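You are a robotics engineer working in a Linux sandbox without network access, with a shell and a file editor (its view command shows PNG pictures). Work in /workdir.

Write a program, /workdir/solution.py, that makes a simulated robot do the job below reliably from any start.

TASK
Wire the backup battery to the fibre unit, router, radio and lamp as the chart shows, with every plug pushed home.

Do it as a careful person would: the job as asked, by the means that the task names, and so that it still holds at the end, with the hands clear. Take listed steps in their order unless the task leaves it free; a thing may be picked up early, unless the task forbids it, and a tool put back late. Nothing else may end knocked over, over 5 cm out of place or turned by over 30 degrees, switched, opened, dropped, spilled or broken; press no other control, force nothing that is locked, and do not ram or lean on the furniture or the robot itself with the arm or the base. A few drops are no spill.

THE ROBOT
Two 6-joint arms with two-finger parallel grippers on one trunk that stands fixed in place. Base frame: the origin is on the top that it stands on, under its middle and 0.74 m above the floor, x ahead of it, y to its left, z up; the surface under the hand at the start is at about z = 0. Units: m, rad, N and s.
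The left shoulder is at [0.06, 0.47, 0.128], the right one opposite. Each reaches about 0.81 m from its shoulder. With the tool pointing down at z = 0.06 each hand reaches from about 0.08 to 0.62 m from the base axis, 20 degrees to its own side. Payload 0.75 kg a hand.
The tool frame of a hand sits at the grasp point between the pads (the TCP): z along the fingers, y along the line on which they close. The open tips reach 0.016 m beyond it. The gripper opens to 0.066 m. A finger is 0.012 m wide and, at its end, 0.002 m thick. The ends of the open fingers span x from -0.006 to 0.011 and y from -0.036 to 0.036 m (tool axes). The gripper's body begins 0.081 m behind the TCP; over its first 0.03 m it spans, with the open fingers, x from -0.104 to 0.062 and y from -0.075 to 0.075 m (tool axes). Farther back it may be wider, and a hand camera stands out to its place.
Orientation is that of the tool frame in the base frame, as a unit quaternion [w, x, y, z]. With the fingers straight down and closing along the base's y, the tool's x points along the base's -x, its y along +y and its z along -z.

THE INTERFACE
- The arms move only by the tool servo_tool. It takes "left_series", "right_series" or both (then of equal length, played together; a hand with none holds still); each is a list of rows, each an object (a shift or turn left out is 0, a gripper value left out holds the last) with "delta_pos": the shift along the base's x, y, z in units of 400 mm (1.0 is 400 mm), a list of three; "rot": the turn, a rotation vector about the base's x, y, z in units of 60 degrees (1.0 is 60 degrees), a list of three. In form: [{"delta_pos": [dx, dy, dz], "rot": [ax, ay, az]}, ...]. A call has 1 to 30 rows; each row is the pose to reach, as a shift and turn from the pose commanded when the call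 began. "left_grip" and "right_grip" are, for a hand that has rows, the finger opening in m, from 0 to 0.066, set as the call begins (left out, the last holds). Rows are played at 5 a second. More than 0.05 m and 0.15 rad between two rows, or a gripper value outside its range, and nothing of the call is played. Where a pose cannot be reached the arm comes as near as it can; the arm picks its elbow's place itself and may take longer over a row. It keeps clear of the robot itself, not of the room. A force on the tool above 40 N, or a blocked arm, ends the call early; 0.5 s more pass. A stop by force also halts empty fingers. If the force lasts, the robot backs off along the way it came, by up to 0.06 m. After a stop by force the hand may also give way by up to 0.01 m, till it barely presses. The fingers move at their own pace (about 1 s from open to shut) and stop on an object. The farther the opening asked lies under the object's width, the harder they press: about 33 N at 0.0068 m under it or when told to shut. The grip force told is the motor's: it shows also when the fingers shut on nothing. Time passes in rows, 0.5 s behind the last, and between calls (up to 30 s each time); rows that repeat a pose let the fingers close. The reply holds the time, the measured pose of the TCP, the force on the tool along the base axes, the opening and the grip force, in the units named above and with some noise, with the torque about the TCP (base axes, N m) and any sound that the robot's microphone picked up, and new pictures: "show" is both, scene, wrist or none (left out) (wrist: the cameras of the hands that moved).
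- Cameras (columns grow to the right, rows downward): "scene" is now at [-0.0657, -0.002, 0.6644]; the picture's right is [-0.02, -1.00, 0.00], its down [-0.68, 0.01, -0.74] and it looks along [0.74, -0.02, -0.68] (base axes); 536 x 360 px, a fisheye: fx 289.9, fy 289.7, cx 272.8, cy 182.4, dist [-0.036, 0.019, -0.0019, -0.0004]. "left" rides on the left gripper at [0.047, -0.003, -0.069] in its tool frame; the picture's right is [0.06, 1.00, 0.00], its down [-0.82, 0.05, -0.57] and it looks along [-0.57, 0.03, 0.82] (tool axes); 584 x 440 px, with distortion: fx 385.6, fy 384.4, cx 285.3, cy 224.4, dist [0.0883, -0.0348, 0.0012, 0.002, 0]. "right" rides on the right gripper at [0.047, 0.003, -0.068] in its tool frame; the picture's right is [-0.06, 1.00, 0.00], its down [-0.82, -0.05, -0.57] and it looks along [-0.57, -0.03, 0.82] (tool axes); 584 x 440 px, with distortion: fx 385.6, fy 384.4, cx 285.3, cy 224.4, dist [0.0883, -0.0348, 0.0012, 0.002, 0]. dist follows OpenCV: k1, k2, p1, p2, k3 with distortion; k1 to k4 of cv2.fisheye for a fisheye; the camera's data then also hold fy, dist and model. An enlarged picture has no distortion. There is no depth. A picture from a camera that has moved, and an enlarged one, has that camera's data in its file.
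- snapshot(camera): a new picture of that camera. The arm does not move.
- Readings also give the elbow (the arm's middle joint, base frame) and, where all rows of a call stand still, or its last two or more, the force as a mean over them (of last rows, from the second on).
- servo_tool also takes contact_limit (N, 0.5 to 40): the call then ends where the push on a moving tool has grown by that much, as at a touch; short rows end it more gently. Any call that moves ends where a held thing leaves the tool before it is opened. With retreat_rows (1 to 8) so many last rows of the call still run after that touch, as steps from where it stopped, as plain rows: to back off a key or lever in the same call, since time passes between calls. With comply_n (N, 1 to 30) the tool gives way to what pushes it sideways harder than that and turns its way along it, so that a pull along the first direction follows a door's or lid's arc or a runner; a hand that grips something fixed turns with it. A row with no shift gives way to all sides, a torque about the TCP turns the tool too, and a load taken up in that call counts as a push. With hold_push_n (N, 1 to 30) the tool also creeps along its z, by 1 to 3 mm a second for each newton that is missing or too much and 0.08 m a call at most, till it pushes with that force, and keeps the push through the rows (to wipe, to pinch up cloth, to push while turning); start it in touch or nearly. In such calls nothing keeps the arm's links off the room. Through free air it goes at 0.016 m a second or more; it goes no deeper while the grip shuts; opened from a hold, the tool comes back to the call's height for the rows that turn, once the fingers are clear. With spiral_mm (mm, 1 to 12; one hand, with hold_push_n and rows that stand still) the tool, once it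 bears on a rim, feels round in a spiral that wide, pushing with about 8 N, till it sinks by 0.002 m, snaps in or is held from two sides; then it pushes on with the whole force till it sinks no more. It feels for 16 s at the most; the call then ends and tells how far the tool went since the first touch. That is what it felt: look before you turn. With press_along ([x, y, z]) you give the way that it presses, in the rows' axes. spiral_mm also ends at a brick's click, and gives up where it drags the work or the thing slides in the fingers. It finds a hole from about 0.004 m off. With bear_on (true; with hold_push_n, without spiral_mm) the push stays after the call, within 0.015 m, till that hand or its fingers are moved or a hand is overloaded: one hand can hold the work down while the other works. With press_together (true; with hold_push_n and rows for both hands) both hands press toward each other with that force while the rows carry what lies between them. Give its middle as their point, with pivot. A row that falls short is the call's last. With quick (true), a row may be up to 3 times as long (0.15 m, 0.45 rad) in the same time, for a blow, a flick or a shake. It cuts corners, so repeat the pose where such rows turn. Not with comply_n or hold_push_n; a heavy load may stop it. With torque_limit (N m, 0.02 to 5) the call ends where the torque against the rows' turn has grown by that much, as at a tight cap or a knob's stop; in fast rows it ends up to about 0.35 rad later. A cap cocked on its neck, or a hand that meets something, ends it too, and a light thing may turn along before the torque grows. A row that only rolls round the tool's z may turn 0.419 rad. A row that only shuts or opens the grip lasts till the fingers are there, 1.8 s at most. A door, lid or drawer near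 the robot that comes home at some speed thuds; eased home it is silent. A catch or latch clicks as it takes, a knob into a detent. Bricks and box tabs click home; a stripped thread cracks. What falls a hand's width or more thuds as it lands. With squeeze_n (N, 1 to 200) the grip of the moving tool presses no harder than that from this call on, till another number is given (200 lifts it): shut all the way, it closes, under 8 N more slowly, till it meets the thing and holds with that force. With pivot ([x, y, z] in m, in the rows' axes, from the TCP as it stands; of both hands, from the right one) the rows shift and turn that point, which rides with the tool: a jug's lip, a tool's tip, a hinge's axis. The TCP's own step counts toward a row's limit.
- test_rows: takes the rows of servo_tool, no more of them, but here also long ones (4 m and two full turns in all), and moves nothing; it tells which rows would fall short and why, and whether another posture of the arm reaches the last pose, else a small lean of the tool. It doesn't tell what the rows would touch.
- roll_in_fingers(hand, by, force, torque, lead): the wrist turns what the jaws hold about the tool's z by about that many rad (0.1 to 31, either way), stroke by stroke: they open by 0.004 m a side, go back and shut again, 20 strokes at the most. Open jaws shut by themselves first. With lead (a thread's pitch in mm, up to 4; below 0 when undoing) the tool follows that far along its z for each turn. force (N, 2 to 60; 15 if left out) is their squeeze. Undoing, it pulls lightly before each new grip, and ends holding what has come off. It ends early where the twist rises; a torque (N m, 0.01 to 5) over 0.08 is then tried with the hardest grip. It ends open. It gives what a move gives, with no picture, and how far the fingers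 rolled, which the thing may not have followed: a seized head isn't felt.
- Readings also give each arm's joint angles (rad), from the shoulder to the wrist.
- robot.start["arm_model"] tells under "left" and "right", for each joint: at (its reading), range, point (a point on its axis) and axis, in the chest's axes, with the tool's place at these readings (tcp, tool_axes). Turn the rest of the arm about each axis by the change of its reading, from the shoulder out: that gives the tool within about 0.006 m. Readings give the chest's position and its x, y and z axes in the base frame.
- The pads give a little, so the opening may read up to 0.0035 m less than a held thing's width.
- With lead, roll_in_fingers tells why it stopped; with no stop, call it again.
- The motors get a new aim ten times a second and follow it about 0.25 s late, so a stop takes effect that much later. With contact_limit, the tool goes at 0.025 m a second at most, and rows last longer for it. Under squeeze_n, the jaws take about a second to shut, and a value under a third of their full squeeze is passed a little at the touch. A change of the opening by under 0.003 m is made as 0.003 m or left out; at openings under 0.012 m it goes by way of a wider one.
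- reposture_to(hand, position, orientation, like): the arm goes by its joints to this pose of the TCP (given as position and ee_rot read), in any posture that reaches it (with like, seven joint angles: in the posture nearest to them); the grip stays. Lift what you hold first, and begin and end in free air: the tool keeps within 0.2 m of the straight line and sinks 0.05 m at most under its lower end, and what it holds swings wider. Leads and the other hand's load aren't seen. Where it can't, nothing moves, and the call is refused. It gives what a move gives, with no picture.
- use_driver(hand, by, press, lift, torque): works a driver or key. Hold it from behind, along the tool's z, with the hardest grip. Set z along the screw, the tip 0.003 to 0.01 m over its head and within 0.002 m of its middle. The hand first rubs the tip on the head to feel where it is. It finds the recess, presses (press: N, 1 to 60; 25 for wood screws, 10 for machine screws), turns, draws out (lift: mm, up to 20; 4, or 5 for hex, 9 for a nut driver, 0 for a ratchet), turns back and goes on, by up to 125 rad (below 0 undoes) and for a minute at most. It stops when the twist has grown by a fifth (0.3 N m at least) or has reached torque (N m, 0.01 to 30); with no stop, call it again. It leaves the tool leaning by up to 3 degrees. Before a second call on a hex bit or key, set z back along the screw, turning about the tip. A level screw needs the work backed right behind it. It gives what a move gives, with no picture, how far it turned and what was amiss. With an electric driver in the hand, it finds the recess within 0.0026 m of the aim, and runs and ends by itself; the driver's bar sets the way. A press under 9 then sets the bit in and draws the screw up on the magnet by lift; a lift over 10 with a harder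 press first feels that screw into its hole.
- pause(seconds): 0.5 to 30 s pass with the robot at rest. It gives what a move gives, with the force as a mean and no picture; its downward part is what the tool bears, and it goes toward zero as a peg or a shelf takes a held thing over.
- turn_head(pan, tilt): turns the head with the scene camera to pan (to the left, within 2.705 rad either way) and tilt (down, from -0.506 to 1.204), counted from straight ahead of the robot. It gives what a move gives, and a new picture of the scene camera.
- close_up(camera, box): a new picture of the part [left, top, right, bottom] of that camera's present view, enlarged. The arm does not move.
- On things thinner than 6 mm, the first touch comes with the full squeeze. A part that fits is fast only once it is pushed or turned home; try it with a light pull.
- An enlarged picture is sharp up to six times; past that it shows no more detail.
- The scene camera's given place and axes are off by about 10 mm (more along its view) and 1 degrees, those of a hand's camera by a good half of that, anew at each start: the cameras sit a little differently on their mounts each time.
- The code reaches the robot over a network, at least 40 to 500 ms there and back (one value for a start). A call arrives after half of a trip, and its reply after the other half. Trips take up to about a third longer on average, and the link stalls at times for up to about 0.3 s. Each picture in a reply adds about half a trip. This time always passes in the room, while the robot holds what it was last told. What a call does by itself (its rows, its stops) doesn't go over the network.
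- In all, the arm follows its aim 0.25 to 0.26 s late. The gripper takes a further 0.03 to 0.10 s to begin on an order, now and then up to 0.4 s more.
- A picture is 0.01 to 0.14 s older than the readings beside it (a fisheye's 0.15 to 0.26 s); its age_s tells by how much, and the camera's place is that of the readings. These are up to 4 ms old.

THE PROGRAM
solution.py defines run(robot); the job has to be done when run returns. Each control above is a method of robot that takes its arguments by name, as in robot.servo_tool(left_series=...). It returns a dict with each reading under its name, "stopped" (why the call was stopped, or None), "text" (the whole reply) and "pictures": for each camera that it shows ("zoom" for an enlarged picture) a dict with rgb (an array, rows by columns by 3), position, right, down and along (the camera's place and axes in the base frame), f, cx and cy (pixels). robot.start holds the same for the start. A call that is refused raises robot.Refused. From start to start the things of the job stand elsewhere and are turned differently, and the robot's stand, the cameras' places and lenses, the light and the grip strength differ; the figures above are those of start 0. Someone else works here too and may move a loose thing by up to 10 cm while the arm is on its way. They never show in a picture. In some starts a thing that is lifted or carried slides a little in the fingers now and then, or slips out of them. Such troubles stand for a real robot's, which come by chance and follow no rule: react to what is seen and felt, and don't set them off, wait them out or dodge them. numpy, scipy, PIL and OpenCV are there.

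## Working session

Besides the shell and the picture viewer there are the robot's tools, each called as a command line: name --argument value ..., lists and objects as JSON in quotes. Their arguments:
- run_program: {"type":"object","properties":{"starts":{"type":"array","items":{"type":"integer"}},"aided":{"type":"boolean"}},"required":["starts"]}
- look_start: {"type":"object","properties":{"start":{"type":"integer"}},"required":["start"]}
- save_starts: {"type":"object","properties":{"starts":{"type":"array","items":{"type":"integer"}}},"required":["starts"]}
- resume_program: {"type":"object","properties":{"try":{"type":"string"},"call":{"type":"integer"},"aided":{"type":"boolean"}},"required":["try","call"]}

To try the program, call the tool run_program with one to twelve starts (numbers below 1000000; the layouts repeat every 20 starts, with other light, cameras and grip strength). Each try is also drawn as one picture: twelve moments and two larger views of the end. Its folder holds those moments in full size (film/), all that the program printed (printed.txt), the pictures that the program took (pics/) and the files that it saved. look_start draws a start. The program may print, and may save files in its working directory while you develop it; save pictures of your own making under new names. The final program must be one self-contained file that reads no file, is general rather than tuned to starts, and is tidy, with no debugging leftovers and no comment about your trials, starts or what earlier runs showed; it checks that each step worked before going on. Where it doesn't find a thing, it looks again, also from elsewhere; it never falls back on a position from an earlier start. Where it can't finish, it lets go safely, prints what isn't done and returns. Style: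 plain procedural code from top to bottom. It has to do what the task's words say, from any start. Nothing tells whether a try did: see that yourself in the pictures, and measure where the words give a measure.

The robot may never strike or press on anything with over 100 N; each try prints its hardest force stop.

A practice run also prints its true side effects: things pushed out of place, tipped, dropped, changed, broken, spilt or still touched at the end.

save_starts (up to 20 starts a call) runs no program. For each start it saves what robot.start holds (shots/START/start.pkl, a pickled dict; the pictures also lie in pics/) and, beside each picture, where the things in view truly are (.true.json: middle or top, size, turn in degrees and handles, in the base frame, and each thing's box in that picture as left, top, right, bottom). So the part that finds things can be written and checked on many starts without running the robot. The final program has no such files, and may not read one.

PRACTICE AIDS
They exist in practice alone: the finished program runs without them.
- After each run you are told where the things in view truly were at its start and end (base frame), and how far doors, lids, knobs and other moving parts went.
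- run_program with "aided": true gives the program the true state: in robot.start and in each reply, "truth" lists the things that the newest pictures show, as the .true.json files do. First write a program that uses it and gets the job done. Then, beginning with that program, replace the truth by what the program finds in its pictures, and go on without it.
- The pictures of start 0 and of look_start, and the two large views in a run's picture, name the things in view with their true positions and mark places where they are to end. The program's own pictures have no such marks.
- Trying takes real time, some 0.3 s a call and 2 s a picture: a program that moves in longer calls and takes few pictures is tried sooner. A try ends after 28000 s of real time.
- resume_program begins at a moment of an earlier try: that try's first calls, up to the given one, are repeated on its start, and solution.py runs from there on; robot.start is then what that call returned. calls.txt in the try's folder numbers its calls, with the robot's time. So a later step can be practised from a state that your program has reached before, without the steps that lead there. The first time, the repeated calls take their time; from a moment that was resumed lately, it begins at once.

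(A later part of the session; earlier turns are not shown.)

```bash
cd /workdir; cat src/p7_pick.py src/p9_main.py
```

```text
# ---------------------------------------------------------------- picking plugs up and laying them down
# A grip is a hand with a facing (180 when the plug points away from the camera, else 0), a pitch and a roll.

PAD_MIDDLE = 0.004
PUSH_GRIP = -0.005
COLLAR_GRIP = -BODY / 2 - 0.008
LEANS = (0, 10, -10, 20, -20)
LOOK_HEIGHTS = (0.06, 0.025)
CARRY_HEIGHTS = (0.085, 0.12, 0.16, 0.2)


def bearing_of(axes):
    return np.degrees(np.arctan2(axes[1, 0], axes[0, 0]))


def lying(kind, place, bearing):
    return SimpleNamespace(kind=kind, place=np.r_[place[:2], KINDS[kind].body[1] / 2], axes=turn(Z * np.radians(bearing)))


def on_edge(plug):
    return plug.kind != 'round' and abs(plug.axes[2, 1]) > 0.7


def grip_pose(plug, grip, shift=PUSH_GRIP):
    """The tool pose that holds a plug this far ahead of its middle, the fingertips just off the table."""
    pitch = np.radians(grip.pitch)
    slope = np.clip(np.arcsin(plug.axes[2, 0]), -0.35, 0.35)
    axes = turn(Z * np.radians(bearing_of(plug.axes))) @ turn(-Y * slope) @ hand_axes(grip.facing, grip.pitch, grip.roll)
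    depth = 0.016 - (KINDS[plug.kind].body[1] / 2 - 0.0004 - 0.005 * abs(np.sin(pitch))) / np.cos(pitch)
    return plug.place + plug.axes[:, 0] * shift - axes @ [PAD_MIDDLE, 0, depth], axes


def can_take(job, plug, grip, slack):
    place, axes = grip_pose(plug, grip)
    return feasible(job, grip.hand, place, axes, slack) and reachable(grip.hand, place - axes[:, 2] * 0.045, axes, slack - 0.005)


def turns_short_way(hand, first, second):
    """Whether the wrist gets from one pose to the other without winding the lead round the long way."""
    midway = forward(hand, (inverse(hand, *first) + inverse(hand, *second)) / 2)[1]
    return midway[:2, 1] @ unit(first[1][:2, 1] + second[1][:2, 1] + 1e-9) > 0.5


def upright_grip(job, plug, hand, facing, slack, pitches=range(-40, 31, 10)):
    """The least leaning grip with this hand and facing that reaches the plug, or None."""
    for pitch, roll in sorted(((pitch, roll) for pitch in pitches for roll in range(-30, 31, 10)),
                              key=lambda lean: np.hypot(lean[0] - 3, 1.6 * lean[1])):
        grip = SimpleNamespace(hand=hand, facing=facing, pitch=pitch, roll=roll)
        if can_take(job, plug, grip, slack):
            return grip
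    return None


def push_pose(job, socket, grip, gap, shift=PUSH_GRIP):
    """The tool pose that holds a plug with this grip, its tip at a gap from the socket."""
    place, axes = plug_before(SimpleNamespace(**{**vars(socket), 'axes': job.board.axes @ INWARDS}), gap)
    place, axes = grip_pose(SimpleNamespace(kind=socket.kind, place=place, axes=axes),
                            SimpleNamespace(**{**vars(grip), 'roll': grip.lean}), shift)
    return place, job.tilt[grip.hand] @ axes


def joint_ways(jacobian, way):
    """Which way each joint turns when the tool moves along a way."""
    return np.sign(np.linalg.solve(jacobian, np.r_[way, 0, 0, 0]))


def stances(job, socket, shift, leans, hands=HANDS):
    """The hands, pitches and sideways leans for a push into a socket; first those where least friction shows as force."""
    grips = [SimpleNamespace(hand=hand, facing=180, pitch=pitch, roll=0, lean=lean)
             for hand in hands for pitch in (5, 8, 11, 14, 18, 22, 26, 30, 34) for lean in leans]
    for slack in (0.004, 0.0, -0.004, -0.008):
        found = [grip for grip in grips if all(feasible(job, grip.hand, *push_pose(job, socket, grip, gap, shift), slack)
                                               for gap in (-KINDS[socket.kind].length, 0.005))]
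        if found:
            break
    for grip in found:
        jacobian = forward(grip.hand, inverse(grip.hand, *push_pose(job, socket, grip, 0.0, shift)))[2]
        friction = np.linalg.solve(jacobian.T, FRICTION * STIFFNESS * joint_ways(jacobian, -X))[:3]
        grip.cost = np.linalg.norm(1.5 * friction - 15 * X) + 0.4 * abs(grip.pitch - 18) + 0.2 * abs(grip.lean)
    return sorted(found, key=lambda grip: grip.cost)[:10]


def pushing_grip(job, plug, socket, slack):
    """A grip that takes the plug where it lies and can push it into the socket, or None."""
    for roll in LEANS if plug.kind == 'round' else (0, 8, -8):
        for stance in socket.stances:
            grip = SimpleNamespace(**{**vars(stance), 'roll': roll})
            if can_take(job, plug, grip, slack) and turns_short_way(grip.hand, grip_pose(plug, grip),
                                                                    push_pose(job, socket, grip, 0)):
                return grip
    return None


def plan_shift(job, plug, wanted, turn_by, socket=None):
    """Choose a grip, and a free place near the wanted one to lay the plug down, turned; from there it is to reach a socket."""
    _, table = look_down(job, wanted[1])
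    others = (table.colours >= 0) & (table.colours != COLOURS.index(plug.colour))
    room = cv2.distanceTransform((~others).astype(np.uint8), cv2.DIST_L2, 3) / 1000
    bearing = bearing_of(plug.axes) + turn_by
    spots = []
    for cell, free in zip(table.cells[::15, ::15].reshape(-1, 3), room[::15, ::15].ravel()):
        ahead, across, _ = (cell - job.board.place) @ job.board.axes
        if 0.06 < ahead < 0.25 and abs(across) < 0.52:
            spots.append((np.linalg.norm(cell[:2] - wanted[:2]) + 8 * max(0.0, 0.035 - free), cell))
    spots = [cell for _, cell in sorted(spots, key=lambda spot: spot[0])]
    if socket:
        shoulder = SHOULDER * [1, SIDE[socket.stances[0].hand], 1]
        spots = ([cell for cell in spots if pushing_grip(job, lying(plug.kind, cell, bearing), socket, 0.012)]
                 + sorted(spots, key=lambda cell: np.linalg.norm(cell - shoulder)))
    grips = [upright_grip(job, plug, hand, facing, slack) for slack in (0.012, 0.0) for hand in HANDS for facing in (0, 180)]
    grips = sorted(filter(None, grips), key=lambda grip: np.hypot(grip.pitch, 1.6 * grip.roll) + grip.facing / 100)
    for cell in spots:
        # The lead springs back, so the plug is turned a little too far.
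        laid = lying(plug.kind, cell, bearing + np.clip(turn_by / 4, -22, 22))
        for grip in grips:
            put = upright_grip(job, laid, grip.hand, grip.facing, 0.0, range(max(grip.pitch - 20, -40), min(grip.pitch + 21, 31), 10))
            if put and turns_short_way(grip.hand, grip_pose(plug, grip), grip_pose(laid, put)):
                return grip, laid, put
    raise Setback('the %s plug lies out of reach' % plug.colour)


def cluttered(table, plug, shift):
    """How much of the other leads lies where the fingers would come down."""
    along, across, _ = np.moveaxis((table.cells - plug.place) @ turn(Z * np.radians(bearing_of(plug.axes))), -1, 0)
    beside = np.abs(across) - KINDS[plug.kind].body[0] / 2
    other = (table.colours >= 0) & (table.colours != COLOURS.index(plug.colour))
    return np.sum(other & (np.abs(along - shift) < 0.007) & (beside > 0.0005) & (beside < 0.009))


def rolled_like(axes, model):
    across = unit(np.cross(np.cross(axes[:, 0], model[:, 1]), axes[:, 0]))
    return np.c_[axes[:, 0], across, np.cross(axes[:, 0], across)]


def in_tool(view, plug):
    """A plug's pose, and its tip, in the frame of the tool that carries the camera."""
    place, axes = (plug.place - view.tool[0]) @ view.tool[1], view.tool[1].T @ plug.axes
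    tip = place + axes[:, 0] * (BODY / 2 + KINDS[plug.kind].length)
    return SimpleNamespace(**{**vars(plug), 'place': place, 'axes': axes, 'tip': tip})


def held_now(job, hand, plug):
    """Look at the plug between the fingers; gives its pose in the tool's frame."""
    view = close_up(job, hand, placed(plug.place + box(*[(-0.017, 0.017)] * 2, [0.0]), *tool_pose(job, hand)))
    half = KINDS[plug.kind].body[0] / 2
    pads = [placed(box((-0.004, 0.010), (side * (half - 0.002), side * (half + 0.003)), (0.0105, 0.011)), *view.tool)
            for side in (1, -1)]
    place, axes = placed(plug.place, *view.tool), view.tool[1] @ plug.axes
    spread = [0.003, 0.002, 0.003, 0.2 if plug.kind == 'round' else 0.03, 0.15, 0.05]
    fit = max((fit_plug(view, plug.colour, plug.kind, place, axes @ turn(X * roll), spread, pads, (8, 6, 4, 3))
               for roll in ((0.0, 0.2) if plug.kind == 'round' else (0.0,))), key=lambda candidate: candidate.share)
    for pitch in (0.0, 0.2, -0.2) if fit.share < 0.8 else ():
        tilted = axes @ turn(Y * pitch)
        _, slid = slide_shape(view, [(plug_body(plug.kind), MIX[plug.colour])], place, tilted, 0.007, 40, (-0.002, 0.002), pads)
        fit = max(fit, fit_plug(view, plug.colour, plug.kind, slid, tilted, spread, pads, (16, 12, 8, 5, 3)),
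                  key=lambda candidate: candidate.share)
    if plug.kind == 'round':
        fit.axes = rolled_like(fit.axes, axes)
    fit = in_tool(view, fit)
    trace('held', fit.share, fit.place * 1000, fit.tip * 1000, np.degrees(turn_vector(fit.axes @ np.diag([-1, 1, -1.]))), opening(job, hand))
    if fit.share < 0.55 or abs(fit.place[1]) > 0.003:
        raise Setback('the %s plug is not between the fingers' % plug.colour)
    return fit


def pick_up(job, plug, grip, shifts, firmly=False):
    """Take a plug off the table, where its sides are free; gives the pose it should have in the tool's frame."""
    hand, width = grip.hand, KINDS[plug.kind].body[0]
    place, axes = grip_pose(plug, grip)
    travel(job, hand, place - axes[:, 2] * LOOK_HEIGHTS[0], axes, grip=0.05)
    table = table_map(job, hand, snapshot(job, hand), plug.place, (0.06, 0.06))
    guesses = [guess for guess in plug_guesses(table, plug.colour) if guess.axes[:, 0] @ plug.axes[:, 0] > 0.8]
    looks = (recognise_plug(job, hand, guess, plug.colour, [plug.kind], reach) for guess, reach
             in [(guess, 0.006) for guess in guesses[:1]] + [(plug, 0.012)])
    seen = next(filter(None, looks), None)
    if not seen:
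        raise Setback('the %s plug is no longer where it was' % plug.colour)
    shift = min(np.roll(shifts, job.setbacks), key=lambda shift: cluttered(table, seen, shift) // 6)
    crowded = cluttered(table, seen, shift) >= 12
    trace('pick', plug.colour, plug.kind, vars(grip), seen.place, bearing_of(seen.axes), shift, cluttered(table, seen, shift))
    if (firmly and (crowded or on_edge(seen))) or not feasible(job, hand, *grip_pose(seen, grip, shift), -0.004):
        job.glimpsed = seen
        raise Setback('the %s plug cannot be taken this way' % plug.colour)
    place, axes = grip_pose(seen, grip, shift)
    nudge(job, hand, place - axes[:, 2] * LOOK_HEIGHTS[1], axes)
    seen = recognise_plug(job, hand, seen, plug.colour, [plug.kind]) or seen
    place, axes = grip_pose(seen, grip, shift)
    set_grip(job, hand, width + 0.011)
    nudge(job, hand, place - axes[:, 2] * 0.013, axes)
    move(job, hand, (place + Z * (0.002 if crowded else 0.0), axes), pace=0.004)
    trace(' down', (tool_pose(job, hand)[0] - place) @ axes * 1000, place[2])
    job.holding = 'loose'
    set_grip(job, hand, 0.0)
    least = KINDS[plug.kind].body[0 if firmly else 1] - 0.004
    if least < opening(job, hand) < width + (0.002 if firmly else 0.004):
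        lifted = place + Z * 0.035 + X * max(0.0, job.board.place[0] + 0.06 - place[0]), axes
        move(job, hand, (place + Z * 0.015, axes), lifted, pace=0.008)
        if opening(job, hand) > least:
            seen.place, seen.axes = (seen.place - place) @ axes * [1, 0, 1], hand_axes(grip.facing, grip.pitch).T
            return seen
    raise Setback('the fingers missed the %s plug' % plug.colour)


def let_go(job, hand, width=0.032):
    """Open the fingers and draw them straight back."""
    set_grip(job, hand, width)
    job.holding = None
    place, axes = tool_pose(job, hand)
    move(job, hand, (place - axes[:, 2] * 0.03, axes), pace=0.008)


def shift_plug(job, plug, wanted, turn_by, socket=None):
    grip, laid, put = plan_shift(job, plug, wanted, turn_by, socket)
    trace('shift', plug.place, bearing_of(plug.axes), 'to', laid.place, bearing_of(laid.axes), vars(put))
    pick_up(job, plug, grip, (0.0, -0.004, 0.004, -0.008, 0.008))
    hand, (place, axes) = grip.hand, grip_pose(laid, put, 0.0)
    # A flat plug that stood on its edge is held by its faces; let go at a slant, it falls flat.
    for roll in np.roll((45, -45), job.changes) if plug.kind != 'round' and opening(job, hand) < 0.013 else ():
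        tipped, tipped_axes = grip_pose(laid, SimpleNamespace(**{**vars(put), 'roll': roll}), 0.0)
        if feasible(job, hand, tipped + Z * 0.009, tipped_axes):
            place, axes = tipped + Z * 0.009, tipped_axes
    travel(job, hand, place + Z * 0.02, axes, heights=CARRY_HEIGHTS, pace=0.02)
    move(job, hand, (place + Z * 0.002, axes), pace=0.006)
    let_go(job, hand, opening(job, hand) + 0.016)
    return laid.place[1]


# ---------------------------------------------------------------- reading the chart

# The chart's colours, as parts of its paper's white. Each row has a port, a lead's stripe and a device's label.
STRIPES = {'yellow': (0.97, 0.83, 0.2), 'blue': (0.22, 0.38, 0.8), 'white': (1.02, 1.02, 1.05), 'orange': (1.0, 0.52, 0.2)}
LABELS = {'fibre unit': (1.02, 1.02, 1.05), 'router': (0.18, 0.18, 0.2), 'radio': (0.85, 0.24, 0.22), 'lamp': (0.22, 0.55, 0.38)}
PORT_COLUMN = (0.47, 0.5, 0.55)


def best_order(rows):
    """For each cell, the best sum that gives each row one name of its own, and the number of that order."""
    sums = np.array([sum(rows[name][row] for row, name in enumerate(order)) for order in permutations(rows)])
    return sums.max(0), sums.argmax(0)


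def match_chart(job, view):
    """Lay four rows over the chart, at all places and slants; gives the best match and its rows."""
    best = (0.0, None)
    for slant in np.linspace(-0.12, 0.12, 7):
        across, height = np.meshgrid(np.arange(-0.2, 0.22, 0.004), np.arange(0.44, 0.08, -0.001))
        height = height + slant * across
        points = np.stack([-0.19 - 0.36 * (height - 0.26), across, height], -1)
        rgb = sample(view.smooth, project(view, placed(points, job.board.place, job.board.axes)))
        rgb = rgb / np.percentile(rgb[110:250, 35:70], 70, axis=(0, 1))

        def rows(colour, size, aside, pitch):
            likeness = cv2.blur(np.exp(-((rgb - colour) ** 2).sum(-1) / 0.08), size)
            return [np.roll(likeness, (-row * pitch, -aside), (0, 1))[30:170, 25:80] for row in range(4)]

        for pitch in range(39, 49):
            leads, lead_order = best_order({name: rows(colour, (20, 3), 0, pitch) for name, colour in STRIPES.items()})
            devices, device_order = best_order({name: rows(colour, (6, 24), 25, pitch) for name, colour in LABELS.items()})
            total = (leads + devices + sum(rows(PORT_COLUMN, (5, 40), -24, pitch))) / 12
            cell = np.unravel_index(total.argmax(), total.shape)
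            if total[cell] > best[0]:
                best = (total[cell], list(zip(PORTS, list(permutations(STRIPES))[lead_order[cell]],
                                              list(permutations(LABELS))[device_order[cell]])))
    return best


def read_chart(job):
    """Gives the chart's rows: port, colour of the lead and device."""
    middle = placed([-0.19, 0.01, 0.26], job.board.place, job.board.axes)
    for hand, across in (('left', 0.30), ('right', 0.30), ('left', 0.24), ('right', 0.24)):
        travel(job, hand, *aim_camera(job, hand, np.array([0.49, across * SIDE[hand], 0.25]), middle, 40 * SIDE[hand]),
               grip=0.066, heights=(0.2,))
        score, rows = match_chart(job, snapshot(job, hand))
        trace('chart', score, rows)
        if score > 0.55:
            return rows
    raise Setback('the chart cannot be read')


# ---------------------------------------------------------------- the job

def recover(job):
    """After a setback, lay down or leave what the hand holds, and draw the hand back."""
    hand = job.busy
    for _ in range(3) if hand else ():
        try:
            place, axes = tool_pose(job, hand)
            if job.holding == 'loose' and opening(job, hand) > 0.002:
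                clear = place + X * max(0.0, job.board.place[0] + 0.1 - place[0])
                move(job, hand, (clear, axes), (np.r_[clear[:2], min(place[2], 0.022)], axes), pace=0.008)
            elif job.holding == 'plugged':
                move(job, hand, (place, axes))
            return let_go(job, hand, max(0.032, opening(job, hand)))
        except (Setback, job.robot.Refused):
            job.holding = None


def attempt(job, step, *arguments, tries):
    """Try a step till it says that it is done; gives whether it is."""
    for _ in range(tries):
        try:
            if step(job, *arguments):
                return True
        except (Setback, job.robot.Refused) as setback:
            print('Setback:', setback)
            trace('SETBACK', setback)
            job.setbacks += 1
            recover(job)
            if isinstance(setback, Lost):
                break
    return False


def draw_aside(job, device, ahead):
    """Draw a lead by its device end to that side of the table, which brings its other end before the battery."""
    side = np.sign(device.across)
    wanted = placed([ahead, 0.5 * side, 0], job.board.place, job.board.axes)
    plug = find_plug(job, device, 0.31)
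    device.lies = plug.place[1]
    if abs(plug.place[1] - wanted[1]) > 0.05:
        device.lies = shift_plug(job, plug, wanted, 0.0)
    return True


def connect(job, socket):
    """Take the next step towards a plug that is home in this socket; gives whether it is seen to be."""
    trace('== connect', socket.name, job.reading['time_s'])
    trace_state(job)
    if socket.filled:
        seen = inspect(job, socket)
        # A plug that two hard pushes have moved no farther stands at its stop.
        if seen and seen.gap < HOME_GAP * (1 + min(socket.pushes, 2) / 2):
            return True
        job.changes += 1
        if seen:
            push_from_behind(job, seen)
            socket.pushes += 1
            return False
        socket.filled, socket.pushes = False, 0
    job.changes += 1
    plug = find_plug(job, socket, 1.2)
    # Where the last try went wrong from the place where the plug lay, it is first laid elsewhere.
    grip = None if socket.tried or on_edge(plug) else pushing_grip(job, plug, socket, 0.008)
    socket.tried, socket.lies = bool(grip), plug.place[1]
    if grip:
        held = held_now(job, grip.hand, pick_up(job, plug, grip, [PUSH_GRIP], firmly=True))
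        socket.lies = socket.place[1]
        insert(job, grip, held, socket)
    else:
        socket.lies = shift_plug(job, plug, socket.place + 0.12 * X, wrap(180 - bearing_of(plug.axes)), socket)
    return False


def survey(job):
    """Learn the cameras, find the sockets and give each its lead from the chart."""
    calibrate_cameras(job)
    find_board(job)
    find_sockets(job)
    for port, colour, device in read_chart(job):
        for socket, mate in ((job.sockets[port], device), (job.sockets[device], port)):
            socket.colour, socket.mate, socket.tried, socket.pushes = colour, mate, False, 0
            socket.lies = job.board.place[1] + (0.3 * np.sign(socket.across) if mate == port else 0.0)
            socket.stances = stances(job, socket, PUSH_GRIP, LEANS if socket.kind == 'round' else [0])
            trace(socket.name, colour, [(grip.hand, grip.pitch, grip.lean) for grip in socket.stances])
    return True


def run(robot):
    job = new_job(robot)
    for hand in HANDS:
        take_command(job, hand, *park_pose(hand))
    undone = list(SOCKETS)
    if attempt(job, survey, tries=2):
        trace_state(job)
        for name, ahead in (('lamp', 0.2), ('radio', 0.11), ('fibre unit', 0.2), ('router', 0.11)):
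            attempt(job, draw_aside, job.sockets[name], ahead, tries=3)
        order = [job.sockets[name] for name in ('USB B', 'USB A', '9 V', '12 V', 'router', 'fibre unit', 'radio', 'lamp')]
        # Handling one lead can loosen another, so the last round is one in which nothing had to be touched.
        for _ in range(4):
            job.changes = 0
            undone = [socket.name for socket in order if not attempt(job, connect, socket, tries=7)]
            if not job.changes:
                break
    for hand in HANDS:
        attempt(job, park, hand, tries=1)
    print('Not done: the plugs of ' + ', '.join(undone) if undone else 'All eight plugs are home.')
```

```bash
cd /workdir; cat src/p8_push.py; cat dev/trace.py dev/b.sh dev/sm.sh dev/sub.py
```

```text
# ---------------------------------------------------------------- pushing a plug into its socket

# How far a socket may be from where it is thought to be: seen whole, and seen half hidden by the plug.
CLEAR_SPREAD = [0.003] * 3 + [0.03] * 3
HIDDEN_SPREAD = [0.00001, 0.002, 0.002] + [0.0002] * 3
HOME_GAP = 0.0007


def sight(job, hand, plug, socket, reach, spread):
    """Look at the socket past a plug, given in the tool's frame; gives the socket as seen, and how the plug stands to it."""
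    view = close_up(job, hand, placed(box([0.0], *[(-0.011 - reach, 0.011 + reach)] * 2), socket.place, socket.axes))
    if view is None:
        raise Setback('the socket of the %s is out of view' % socket.name)
    pose = placed(plug.place, *view.tool), view.tool[1] @ plug.axes
    covers = ([placed(corners, *view.tool) for corners in fingers(opening(job, hand))]
              + [placed(corners, *pose) for corners in (plug_body(plug.kind), plug_tip(plug.kind))])
    parts, inwards, ray = socket_parts(socket.kind), socket.axes[:, 0], unit(socket.place - view.place)
    if spread is CLEAR_SPREAD:
        fit = fit_socket(view, socket, reach, covers)
    else:
        _, place = slide_shape(view, parts, socket.place, socket.axes, reach, 40, covers=covers)
        place = place - ray * ((place - socket.place) @ inwards) / (ray @ inwards)
        fit = fit_shape(view, parts, place, socket.axes, spread, 10, covers)
    seen = SimpleNamespace(**{**vars(socket), **vars(fit)})
    seen.ray = ray @ seen.axes
    seen.miss = (placed([BODY / 2 + KINDS[plug.kind].length, 0, 0], *pose) - seen.place) @ seen.axes
    # Once the tip is in the hole, the upper rim of the body tells how far it has yet to go.
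    half = KINDS[plug.kind].body[1] / 2
    rim = (placed([BODY / 2, 0, half], *pose) - seen.place) @ seen.axes
    seen.gap = (rim[2] - half) * seen.ray[0] / seen.ray[2] - rim[0]
    trace(' sight', seen.share, 'miss', seen.miss * 1000, 'gap', seen.gap * 1000, np.degrees(turn_vector(seen.axes.T @ pose[1])), 'at', seen.place * 1000, np.degrees(turn_vector(seen.axes @ INWARDS)), 'F', job.reading[hand + '_contact_force'])
    if seen.share < 0.35:
        raise Setback('the socket of the %s is not in sight' % socket.name)
    return seen


def pose_before(job, hand, held, socket, gap):
    """The tool pose that puts the held plug's tip at a gap from the socket, leant about the tip if the arm needs it."""
    place, axes = tool_for(*plug_before(socket, gap), held)
    tip = placed(held.tip, place, axes)
    for _ in range(2):
        axes = lean_to_reach(job, hand, tip - axes @ held.tip, axes)
    return tip - axes @ held.tip, axes


def tip_from(job, hand, held, socket):
    """Where the readings put the held plug's tip, in the socket's axes."""
    return (placed(held.tip, *tool_pose(job, hand)) - socket.place) @ socket.axes


def press(job, hand, held, socket, push, aside=(0.0, 0.0)):
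    """Aim the joints so that the tip, on the socket's axis, bears in and aside with these forces; gives whether it may."""
    place, axes = tool_for(*plug_before(socket, -tip_from(job, hand, held, socket)[0] - 0.0001 * min(push, 10)), held)
    joints = inverse(hand, place, axes)
    jacobian, force = forward(hand, joints)[2], socket.axes @ np.r_[push, aside]
    job.way[hand] = joint_ways(jacobian, socket.axes @ (np.r_[0, aside] if np.any(aside) else X))
    torques = jacobian.T @ np.r_[force, np.cross(axes @ held.tip, force)]
    aim = joints + SAG + job.trim[hand] + FRICTION * job.way[hand] + torques / STIFFNESS
    try:
        play(job, hand, list(np.linspace(job.aim[hand], aim, 5)[1:]) + [aim])
    except Setback:
        if 'left the tool' in job.reading['stopped']:
            raise
        trace('press stopped', push, job.reading['stopped'][:70])
        return False
    return True


def check_hold(job, hand, held, socket):
    """Look at the held plug again, and make sure that it can be pushed home as it is held."""
    held, length = held_now(job, hand, held), KINDS[held.kind].length
    place, axes = tool_for(*plug_before(socket, -length), held)
    deep_enough = held.place[2] < (0.018 if held.kind == 'round' else 0.0195)
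    if not deep_enough or held.tip[0] > -length - 0.006 or not feasible(job, hand, place, axes, -0.01):
        raise Setback('the %s plug sits badly in the fingers' % held.colour)
    return held


def approach(job, hand, held, socket, deeper):
    """Bring the tip up to the hole in short steps, looking after each; gives the plug as held and the socket as seen."""
    behind, _, above = (job.mount[hand].place - held.tip) @ held.axes
    clear = np.clip(-0.014 * behind / above, 0.018, 0.045)
    travel(job, hand, *pose_before(job, hand, held, socket, clear + 0.012), heights=CARRY_HEIGHTS, pace=0.02)
    held, seen = held_now(job, hand, held), socket
    for gap, reach in ((clear + 0.006, 0.012), (clear, 0.005)):
        nudge(job, hand, *pose_before(job, hand, held, seen, gap), pace=0.002, gain=0.8)
        seen = sight(job, hand, held, seen, reach, CLEAR_SPREAD)
    socket.place, socket.axes = seen.place, seen.axes
    held = check_hold(job, hand, held, seen)
    seen.place = seen.place + seen.axes @ seen.ray * deeper / seen.ray[0]
    for gap, gain in ((0.7 * clear, 0.6), (0.011, 0.5), (0.007, 0.35), (0.003, 0.3)):
        nudge(job, hand, *pose_before(job, hand, held, seen, gap), pace=0.001 if gap < 0.012 else 0.002, gain=gain)
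        seen = sight(job, hand, held, seen, 0.004, HIDDEN_SPREAD)
    move(job, hand, pose_before(job, hand, held, seen, -0.0025), pace=0.001)
    return held, seen


def drive_in(job, hand, held, seen):
    """Work the tip off the rim, then push harder and harder; gives the socket as seen at the end."""
    now, length = held, KINDS[held.kind].length
    push, slide, was_home, allowed = 5.0, 0.01, False, True
    while True:
        now = held_now(job, hand, now)
        seen = sight(job, hand, now, seen, 0.003, HIDDEN_SPREAD)
        seen.inside = min(seen.miss[0], length - seen.gap) > 0.28 * length
        centred = abs(seen.miss[1]) < 0.0005 and abs(seen.miss[2]) < 0.0007
        slid = (held.place - now.place) @ held.axes[:, 0]
        trace('drive', push, slide, seen.inside, 'slid', slid * 1000)
        trace_state(job, held=held, seen=seen)
        if (was_home and seen.gap < HOME_GAP) or slid > 0.003 or push >= 23 or not allowed:
            return seen
        if not seen.inside and (push >= 11 or slide > 5 or np.linalg.norm(seen.miss[1:]) > 0.0028):
            return seen
        was_home = seen.inside and seen.gap < HOME_GAP
        if seen.inside or centred:
            push += 3
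            allowed = press(job, hand, held, seen, push)
        else:
            allowed = press(job, hand, held, seen, 5.0, -slide * unit(seen.miss[1:]))
            slide += 1.5


def insert(job, grip, held, socket):
    """Put the held plug into its socket, push it as far as the grip allows, and let go."""
    hand, deeper = grip.hand, 0.0
    held.axes = held.axes @ turn(X * np.radians(grip.lean))
    socket.axes, socket.hand = job.tilt[hand] @ job.board.axes @ INWARDS, hand
    for _ in range(4):
        held, seen = approach(job, hand, held, socket, deeper)
        job.holding, socket.filled = 'plugged', True
        seen = drive_in(job, hand, held, seen)
        press(job, hand, held, seen, 0.0)
        if seen.inside:
            return let_go(job, hand)
        # The tip stood on the plate, which shows how far off the plate truly is.
        deeper += np.clip(seen.miss[0] - 0.0008, -0.001, 0.001)
        job.holding, socket.filled = 'loose', False
        move(job, hand, pose_before(job, hand, held, seen, 0.015), pace=0.003)
    raise Setback('the %s plug does not find the hole of the %s' % (held.colour, socket.name))


def inspect(job, socket):
    """Look at a socket with the empty hand; gives it as seen, with the plug that sits in it, or None if none does."""
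    hand, kind, colour = socket.hand, socket.kind, socket.colour
    grip = stances(job, socket, COLLAR_GRIP, LEANS, [hand])[0]
    place, axes = push_pose(job, socket, grip, -KINDS[kind].length, COLLAR_GRIP)
    travel(job, hand, place - axes[:, 2] * 0.025, axes, grip=0.036, heights=CARRY_HEIGHTS)
    home, axes = plug_before(socket, 0.002 - KINDS[kind].length)
    view = close_up(job, hand, placed(box(*[(-0.026, 0.026)] * 2, [0.0]), home, axes))
    covers = [placed(corners, *view.tool) for corners in fingers(opening(job, hand))]
    plug = SimpleNamespace(share=0.0)
    for cocked in (0 * Y, -0.15 * Y, 0.15 * Z, -0.15 * Z, 0.15 * Y):
        _, place = slide_shape(view, [(plug_body(kind), MIX[colour])], home, axes @ turn(cocked), 0.011, 40,
                               np.linspace(-0.008, 0.008, 5), covers)
        fit = fit_plug(view, colour, kind, place, axes @ turn(cocked), [0.004] * 3 + [0.03, 0.07, 0.07], covers)
        plug = max(plug, fit, key=lambda candidate: candidate.share)
        if plug.share > 0.85:
            break
    plug.axes = rolled_like(plug.axes, axes)
    tip = (placed([BODY / 2 + KINDS[kind].length, 0, 0], plug.place, plug.axes) - socket.place) @ axes
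    trace('inspect', socket.name, vars(grip), plug.share, tip * 1000, np.degrees(turn_vector(axes.T @ plug.axes)))
    if plug.share < 0.5 or np.abs(tip[1:]).max() > 0.01 or not has_colour(view, plug):
        return None
    seen = sight(job, hand, in_tool(view, plug), socket, 0.007, HIDDEN_SPREAD)
    if abs(seen.miss[1]) > 0.002 or abs(seen.miss[2]) > 0.004:
        return None
    seen.place = seen.place + seen.axes @ seen.ray * seen.miss[2] / seen.ray[2]
    seen.plug, seen.grip = plug, grip
    return seen


def push_from_behind(job, seen):
    """Shut the fingers on the collar of a plug that is not yet home, and push on the back of its body."""
    hand, inwards = seen.hand, seen.axes[:, 0]
    collar = placed(COLLAR_GRIP * X, seen.plug.place, seen.plug.axes)
    straight = SimpleNamespace(**{**vars(seen.plug), 'place': collar - inwards * COLLAR_GRIP, 'axes': seen.axes})
    place, axes = grip_pose(straight, SimpleNamespace(**{**vars(seen.grip), 'roll': seen.grip.lean}), COLLAR_GRIP)
    place = place + axes[:, 2] * 0.001
    set_grip(job, hand, 0.03)
    move(job, hand, (place - inwards * 0.01 - axes[:, 2] * 0.015, axes), (place - inwards * 0.01, axes), pace=0.004)
    for short in (0.006, 0.003, 0.0, 0.0, 0.0, 0.0):
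        nudge(job, hand, place - inwards * short, axes, pace=0.001, gain=0.5)
        if np.linalg.norm(tool_pose(job, hand)[0] - place) < 0.002:
            break
    held = in_tool(SimpleNamespace(tool=tool_pose(job, hand)), straight)
    job.holding = 'plugged'
    set_grip(job, hand, 0.0)
    trace('behind', opening(job, hand), (tool_pose(job, hand)[0] - place) @ seen.axes * 1000)
    trace_state(job, held=held, seen=seen)
    if not 0.004 < opening(job, hand) < 0.0085:
        raise Setback('the fingers missed the collar of the %s plug' % held.colour)
    for push in (8, 12, 15, 18, 21, 24, 27):
        off = tip_from(job, hand, held, seen)[1:]
        trace(' behind', push, tip_from(job, hand, held, seen) * 1000, job.reading[hand + '_contact_force'])
        if np.linalg.norm(off * [0.6, 1]) > 0.0015:
            press(job, hand, held, seen, 3.0, -0.5 * unit(off))
            trace('  aside', tip_from(job, hand, held, seen) * 1000, job.reading[hand + '_contact_force'])
        if not press(job, hand, held, seen, push):
            break
    trace(' behind end', tip_from(job, hand, held, seen) * 1000, job.reading[hand + '_contact_force'])
    press(job, hand, held, seen, 0.0)
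    let_go(job, hand, 0.026)



import pickle as _pickle, copy as _copy
class _Proxy:
    def __init__(self,robot,first=0):
        self._r=robot; self.start=robot.start; self.Refused=robot.Refused; self.n=first; self.t=robot.start.get('time_s',0); self.job=None; self.log=[]
    def __getattr__(self,k):
        f=getattr(self._r,k)
        def call(**kw):
            self.n+=1; r=f(**kw); self.t=r.get('time_s',self.t)
            return r
        return call
_P=[None]
def _fmt(a):
    if isinstance(a,(float,np.floating)): return '%.4g'%a if abs(a)>=0.1 else '%.3f'%a
    if isinstance(a,(np.ndarray,list,tuple)): return '['+' '.join(_fmt(b) for b in a)+']'
    return str(a)
def trace(*a):
    p=_P[0]
    with open('trace.txt','a') as f: f.write('%d %.0f '%(p.n,p.t)+' '.join(_fmt(b) for b in a)+'\n')
def trace_state(job,**kw):
    d={k:v for k,v in vars(job).items() if k not in('robot','reading','lens')}; d['reading']={k:v for k,v in job.reading.items() if k!='pictures'}
    d['lens']={h:SimpleNamespace(**{**vars(v),'rgb':np.zeros((440,584,0)),'smooth':None}) for h,v in job.lens.items()}
    _pickle.dump((d,kw),open('job_%d.pkl'%_P[0].n,'wb'))
def trace_servo(job,hand):
    r=job.reading
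    with open('servo.txt','a') as f: f.write(' '.join('%.5f'%v for v in np.r_[_P[0].n,SIDE[hand],bool(r['stopped']),job.aim[hand],joints_now(job,hand),r[hand+'_contact_force'],r[hand+'_moment'],job.way[hand],job.trim[hand]])+'\n')
_new_job=new_job
def new_job(robot):
    _P[0]=_Proxy(robot); return _new_job(_P[0])
def load(robot,run,n):
    import glob
    d,kw=_pickle.load(open(glob.glob('/workdir/runs/%s*/job_%d.pkl'%(run,n))[0],'rb')); _P[0]=_Proxy(robot,n)
    return SimpleNamespace(**d,robot=_P[0]),SimpleNamespace(**kw)
_attempt=attempt
def attempt(job,step,*a,tries):
    if _P[0].t>LIMIT and step is not park: return False
    return _attempt(job,step,*a,tries=tries)
LIMIT=1900
#!/bin/bash
cd /workdir; cat src/p*.py "${@/#/dev/}" > solution.py; python3 -c "exec(open('solution.py').read())" && (python3 -m pyflakes solution.py 2>/dev/null | head; true)
#!/bin/bash
# short summary of a run's trace
for d in /workdir/runs/$1*; do echo "## $d"; grep -a "== connect\|SETBACK\| shift \| pick \| inspect \|behind end\|press stopped\| look " $d/trace.txt | sed -e "s/'hand': //; s/'facing': /f/; s/'pitch': /p/; s/'roll': /r/; s/'lean': /l/; s/, 'cost': [^}]*//; s/stopped in row.*//" | cut -c1-150; done
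def sub(f,*pairs):
    f='/workdir/src/'+f; s=open(f).read()
    for a,b in pairs:
        assert s.count(a)>=1,(f,a)
        s=s.replace(a,b)
    open(f,'w').write(s)
```

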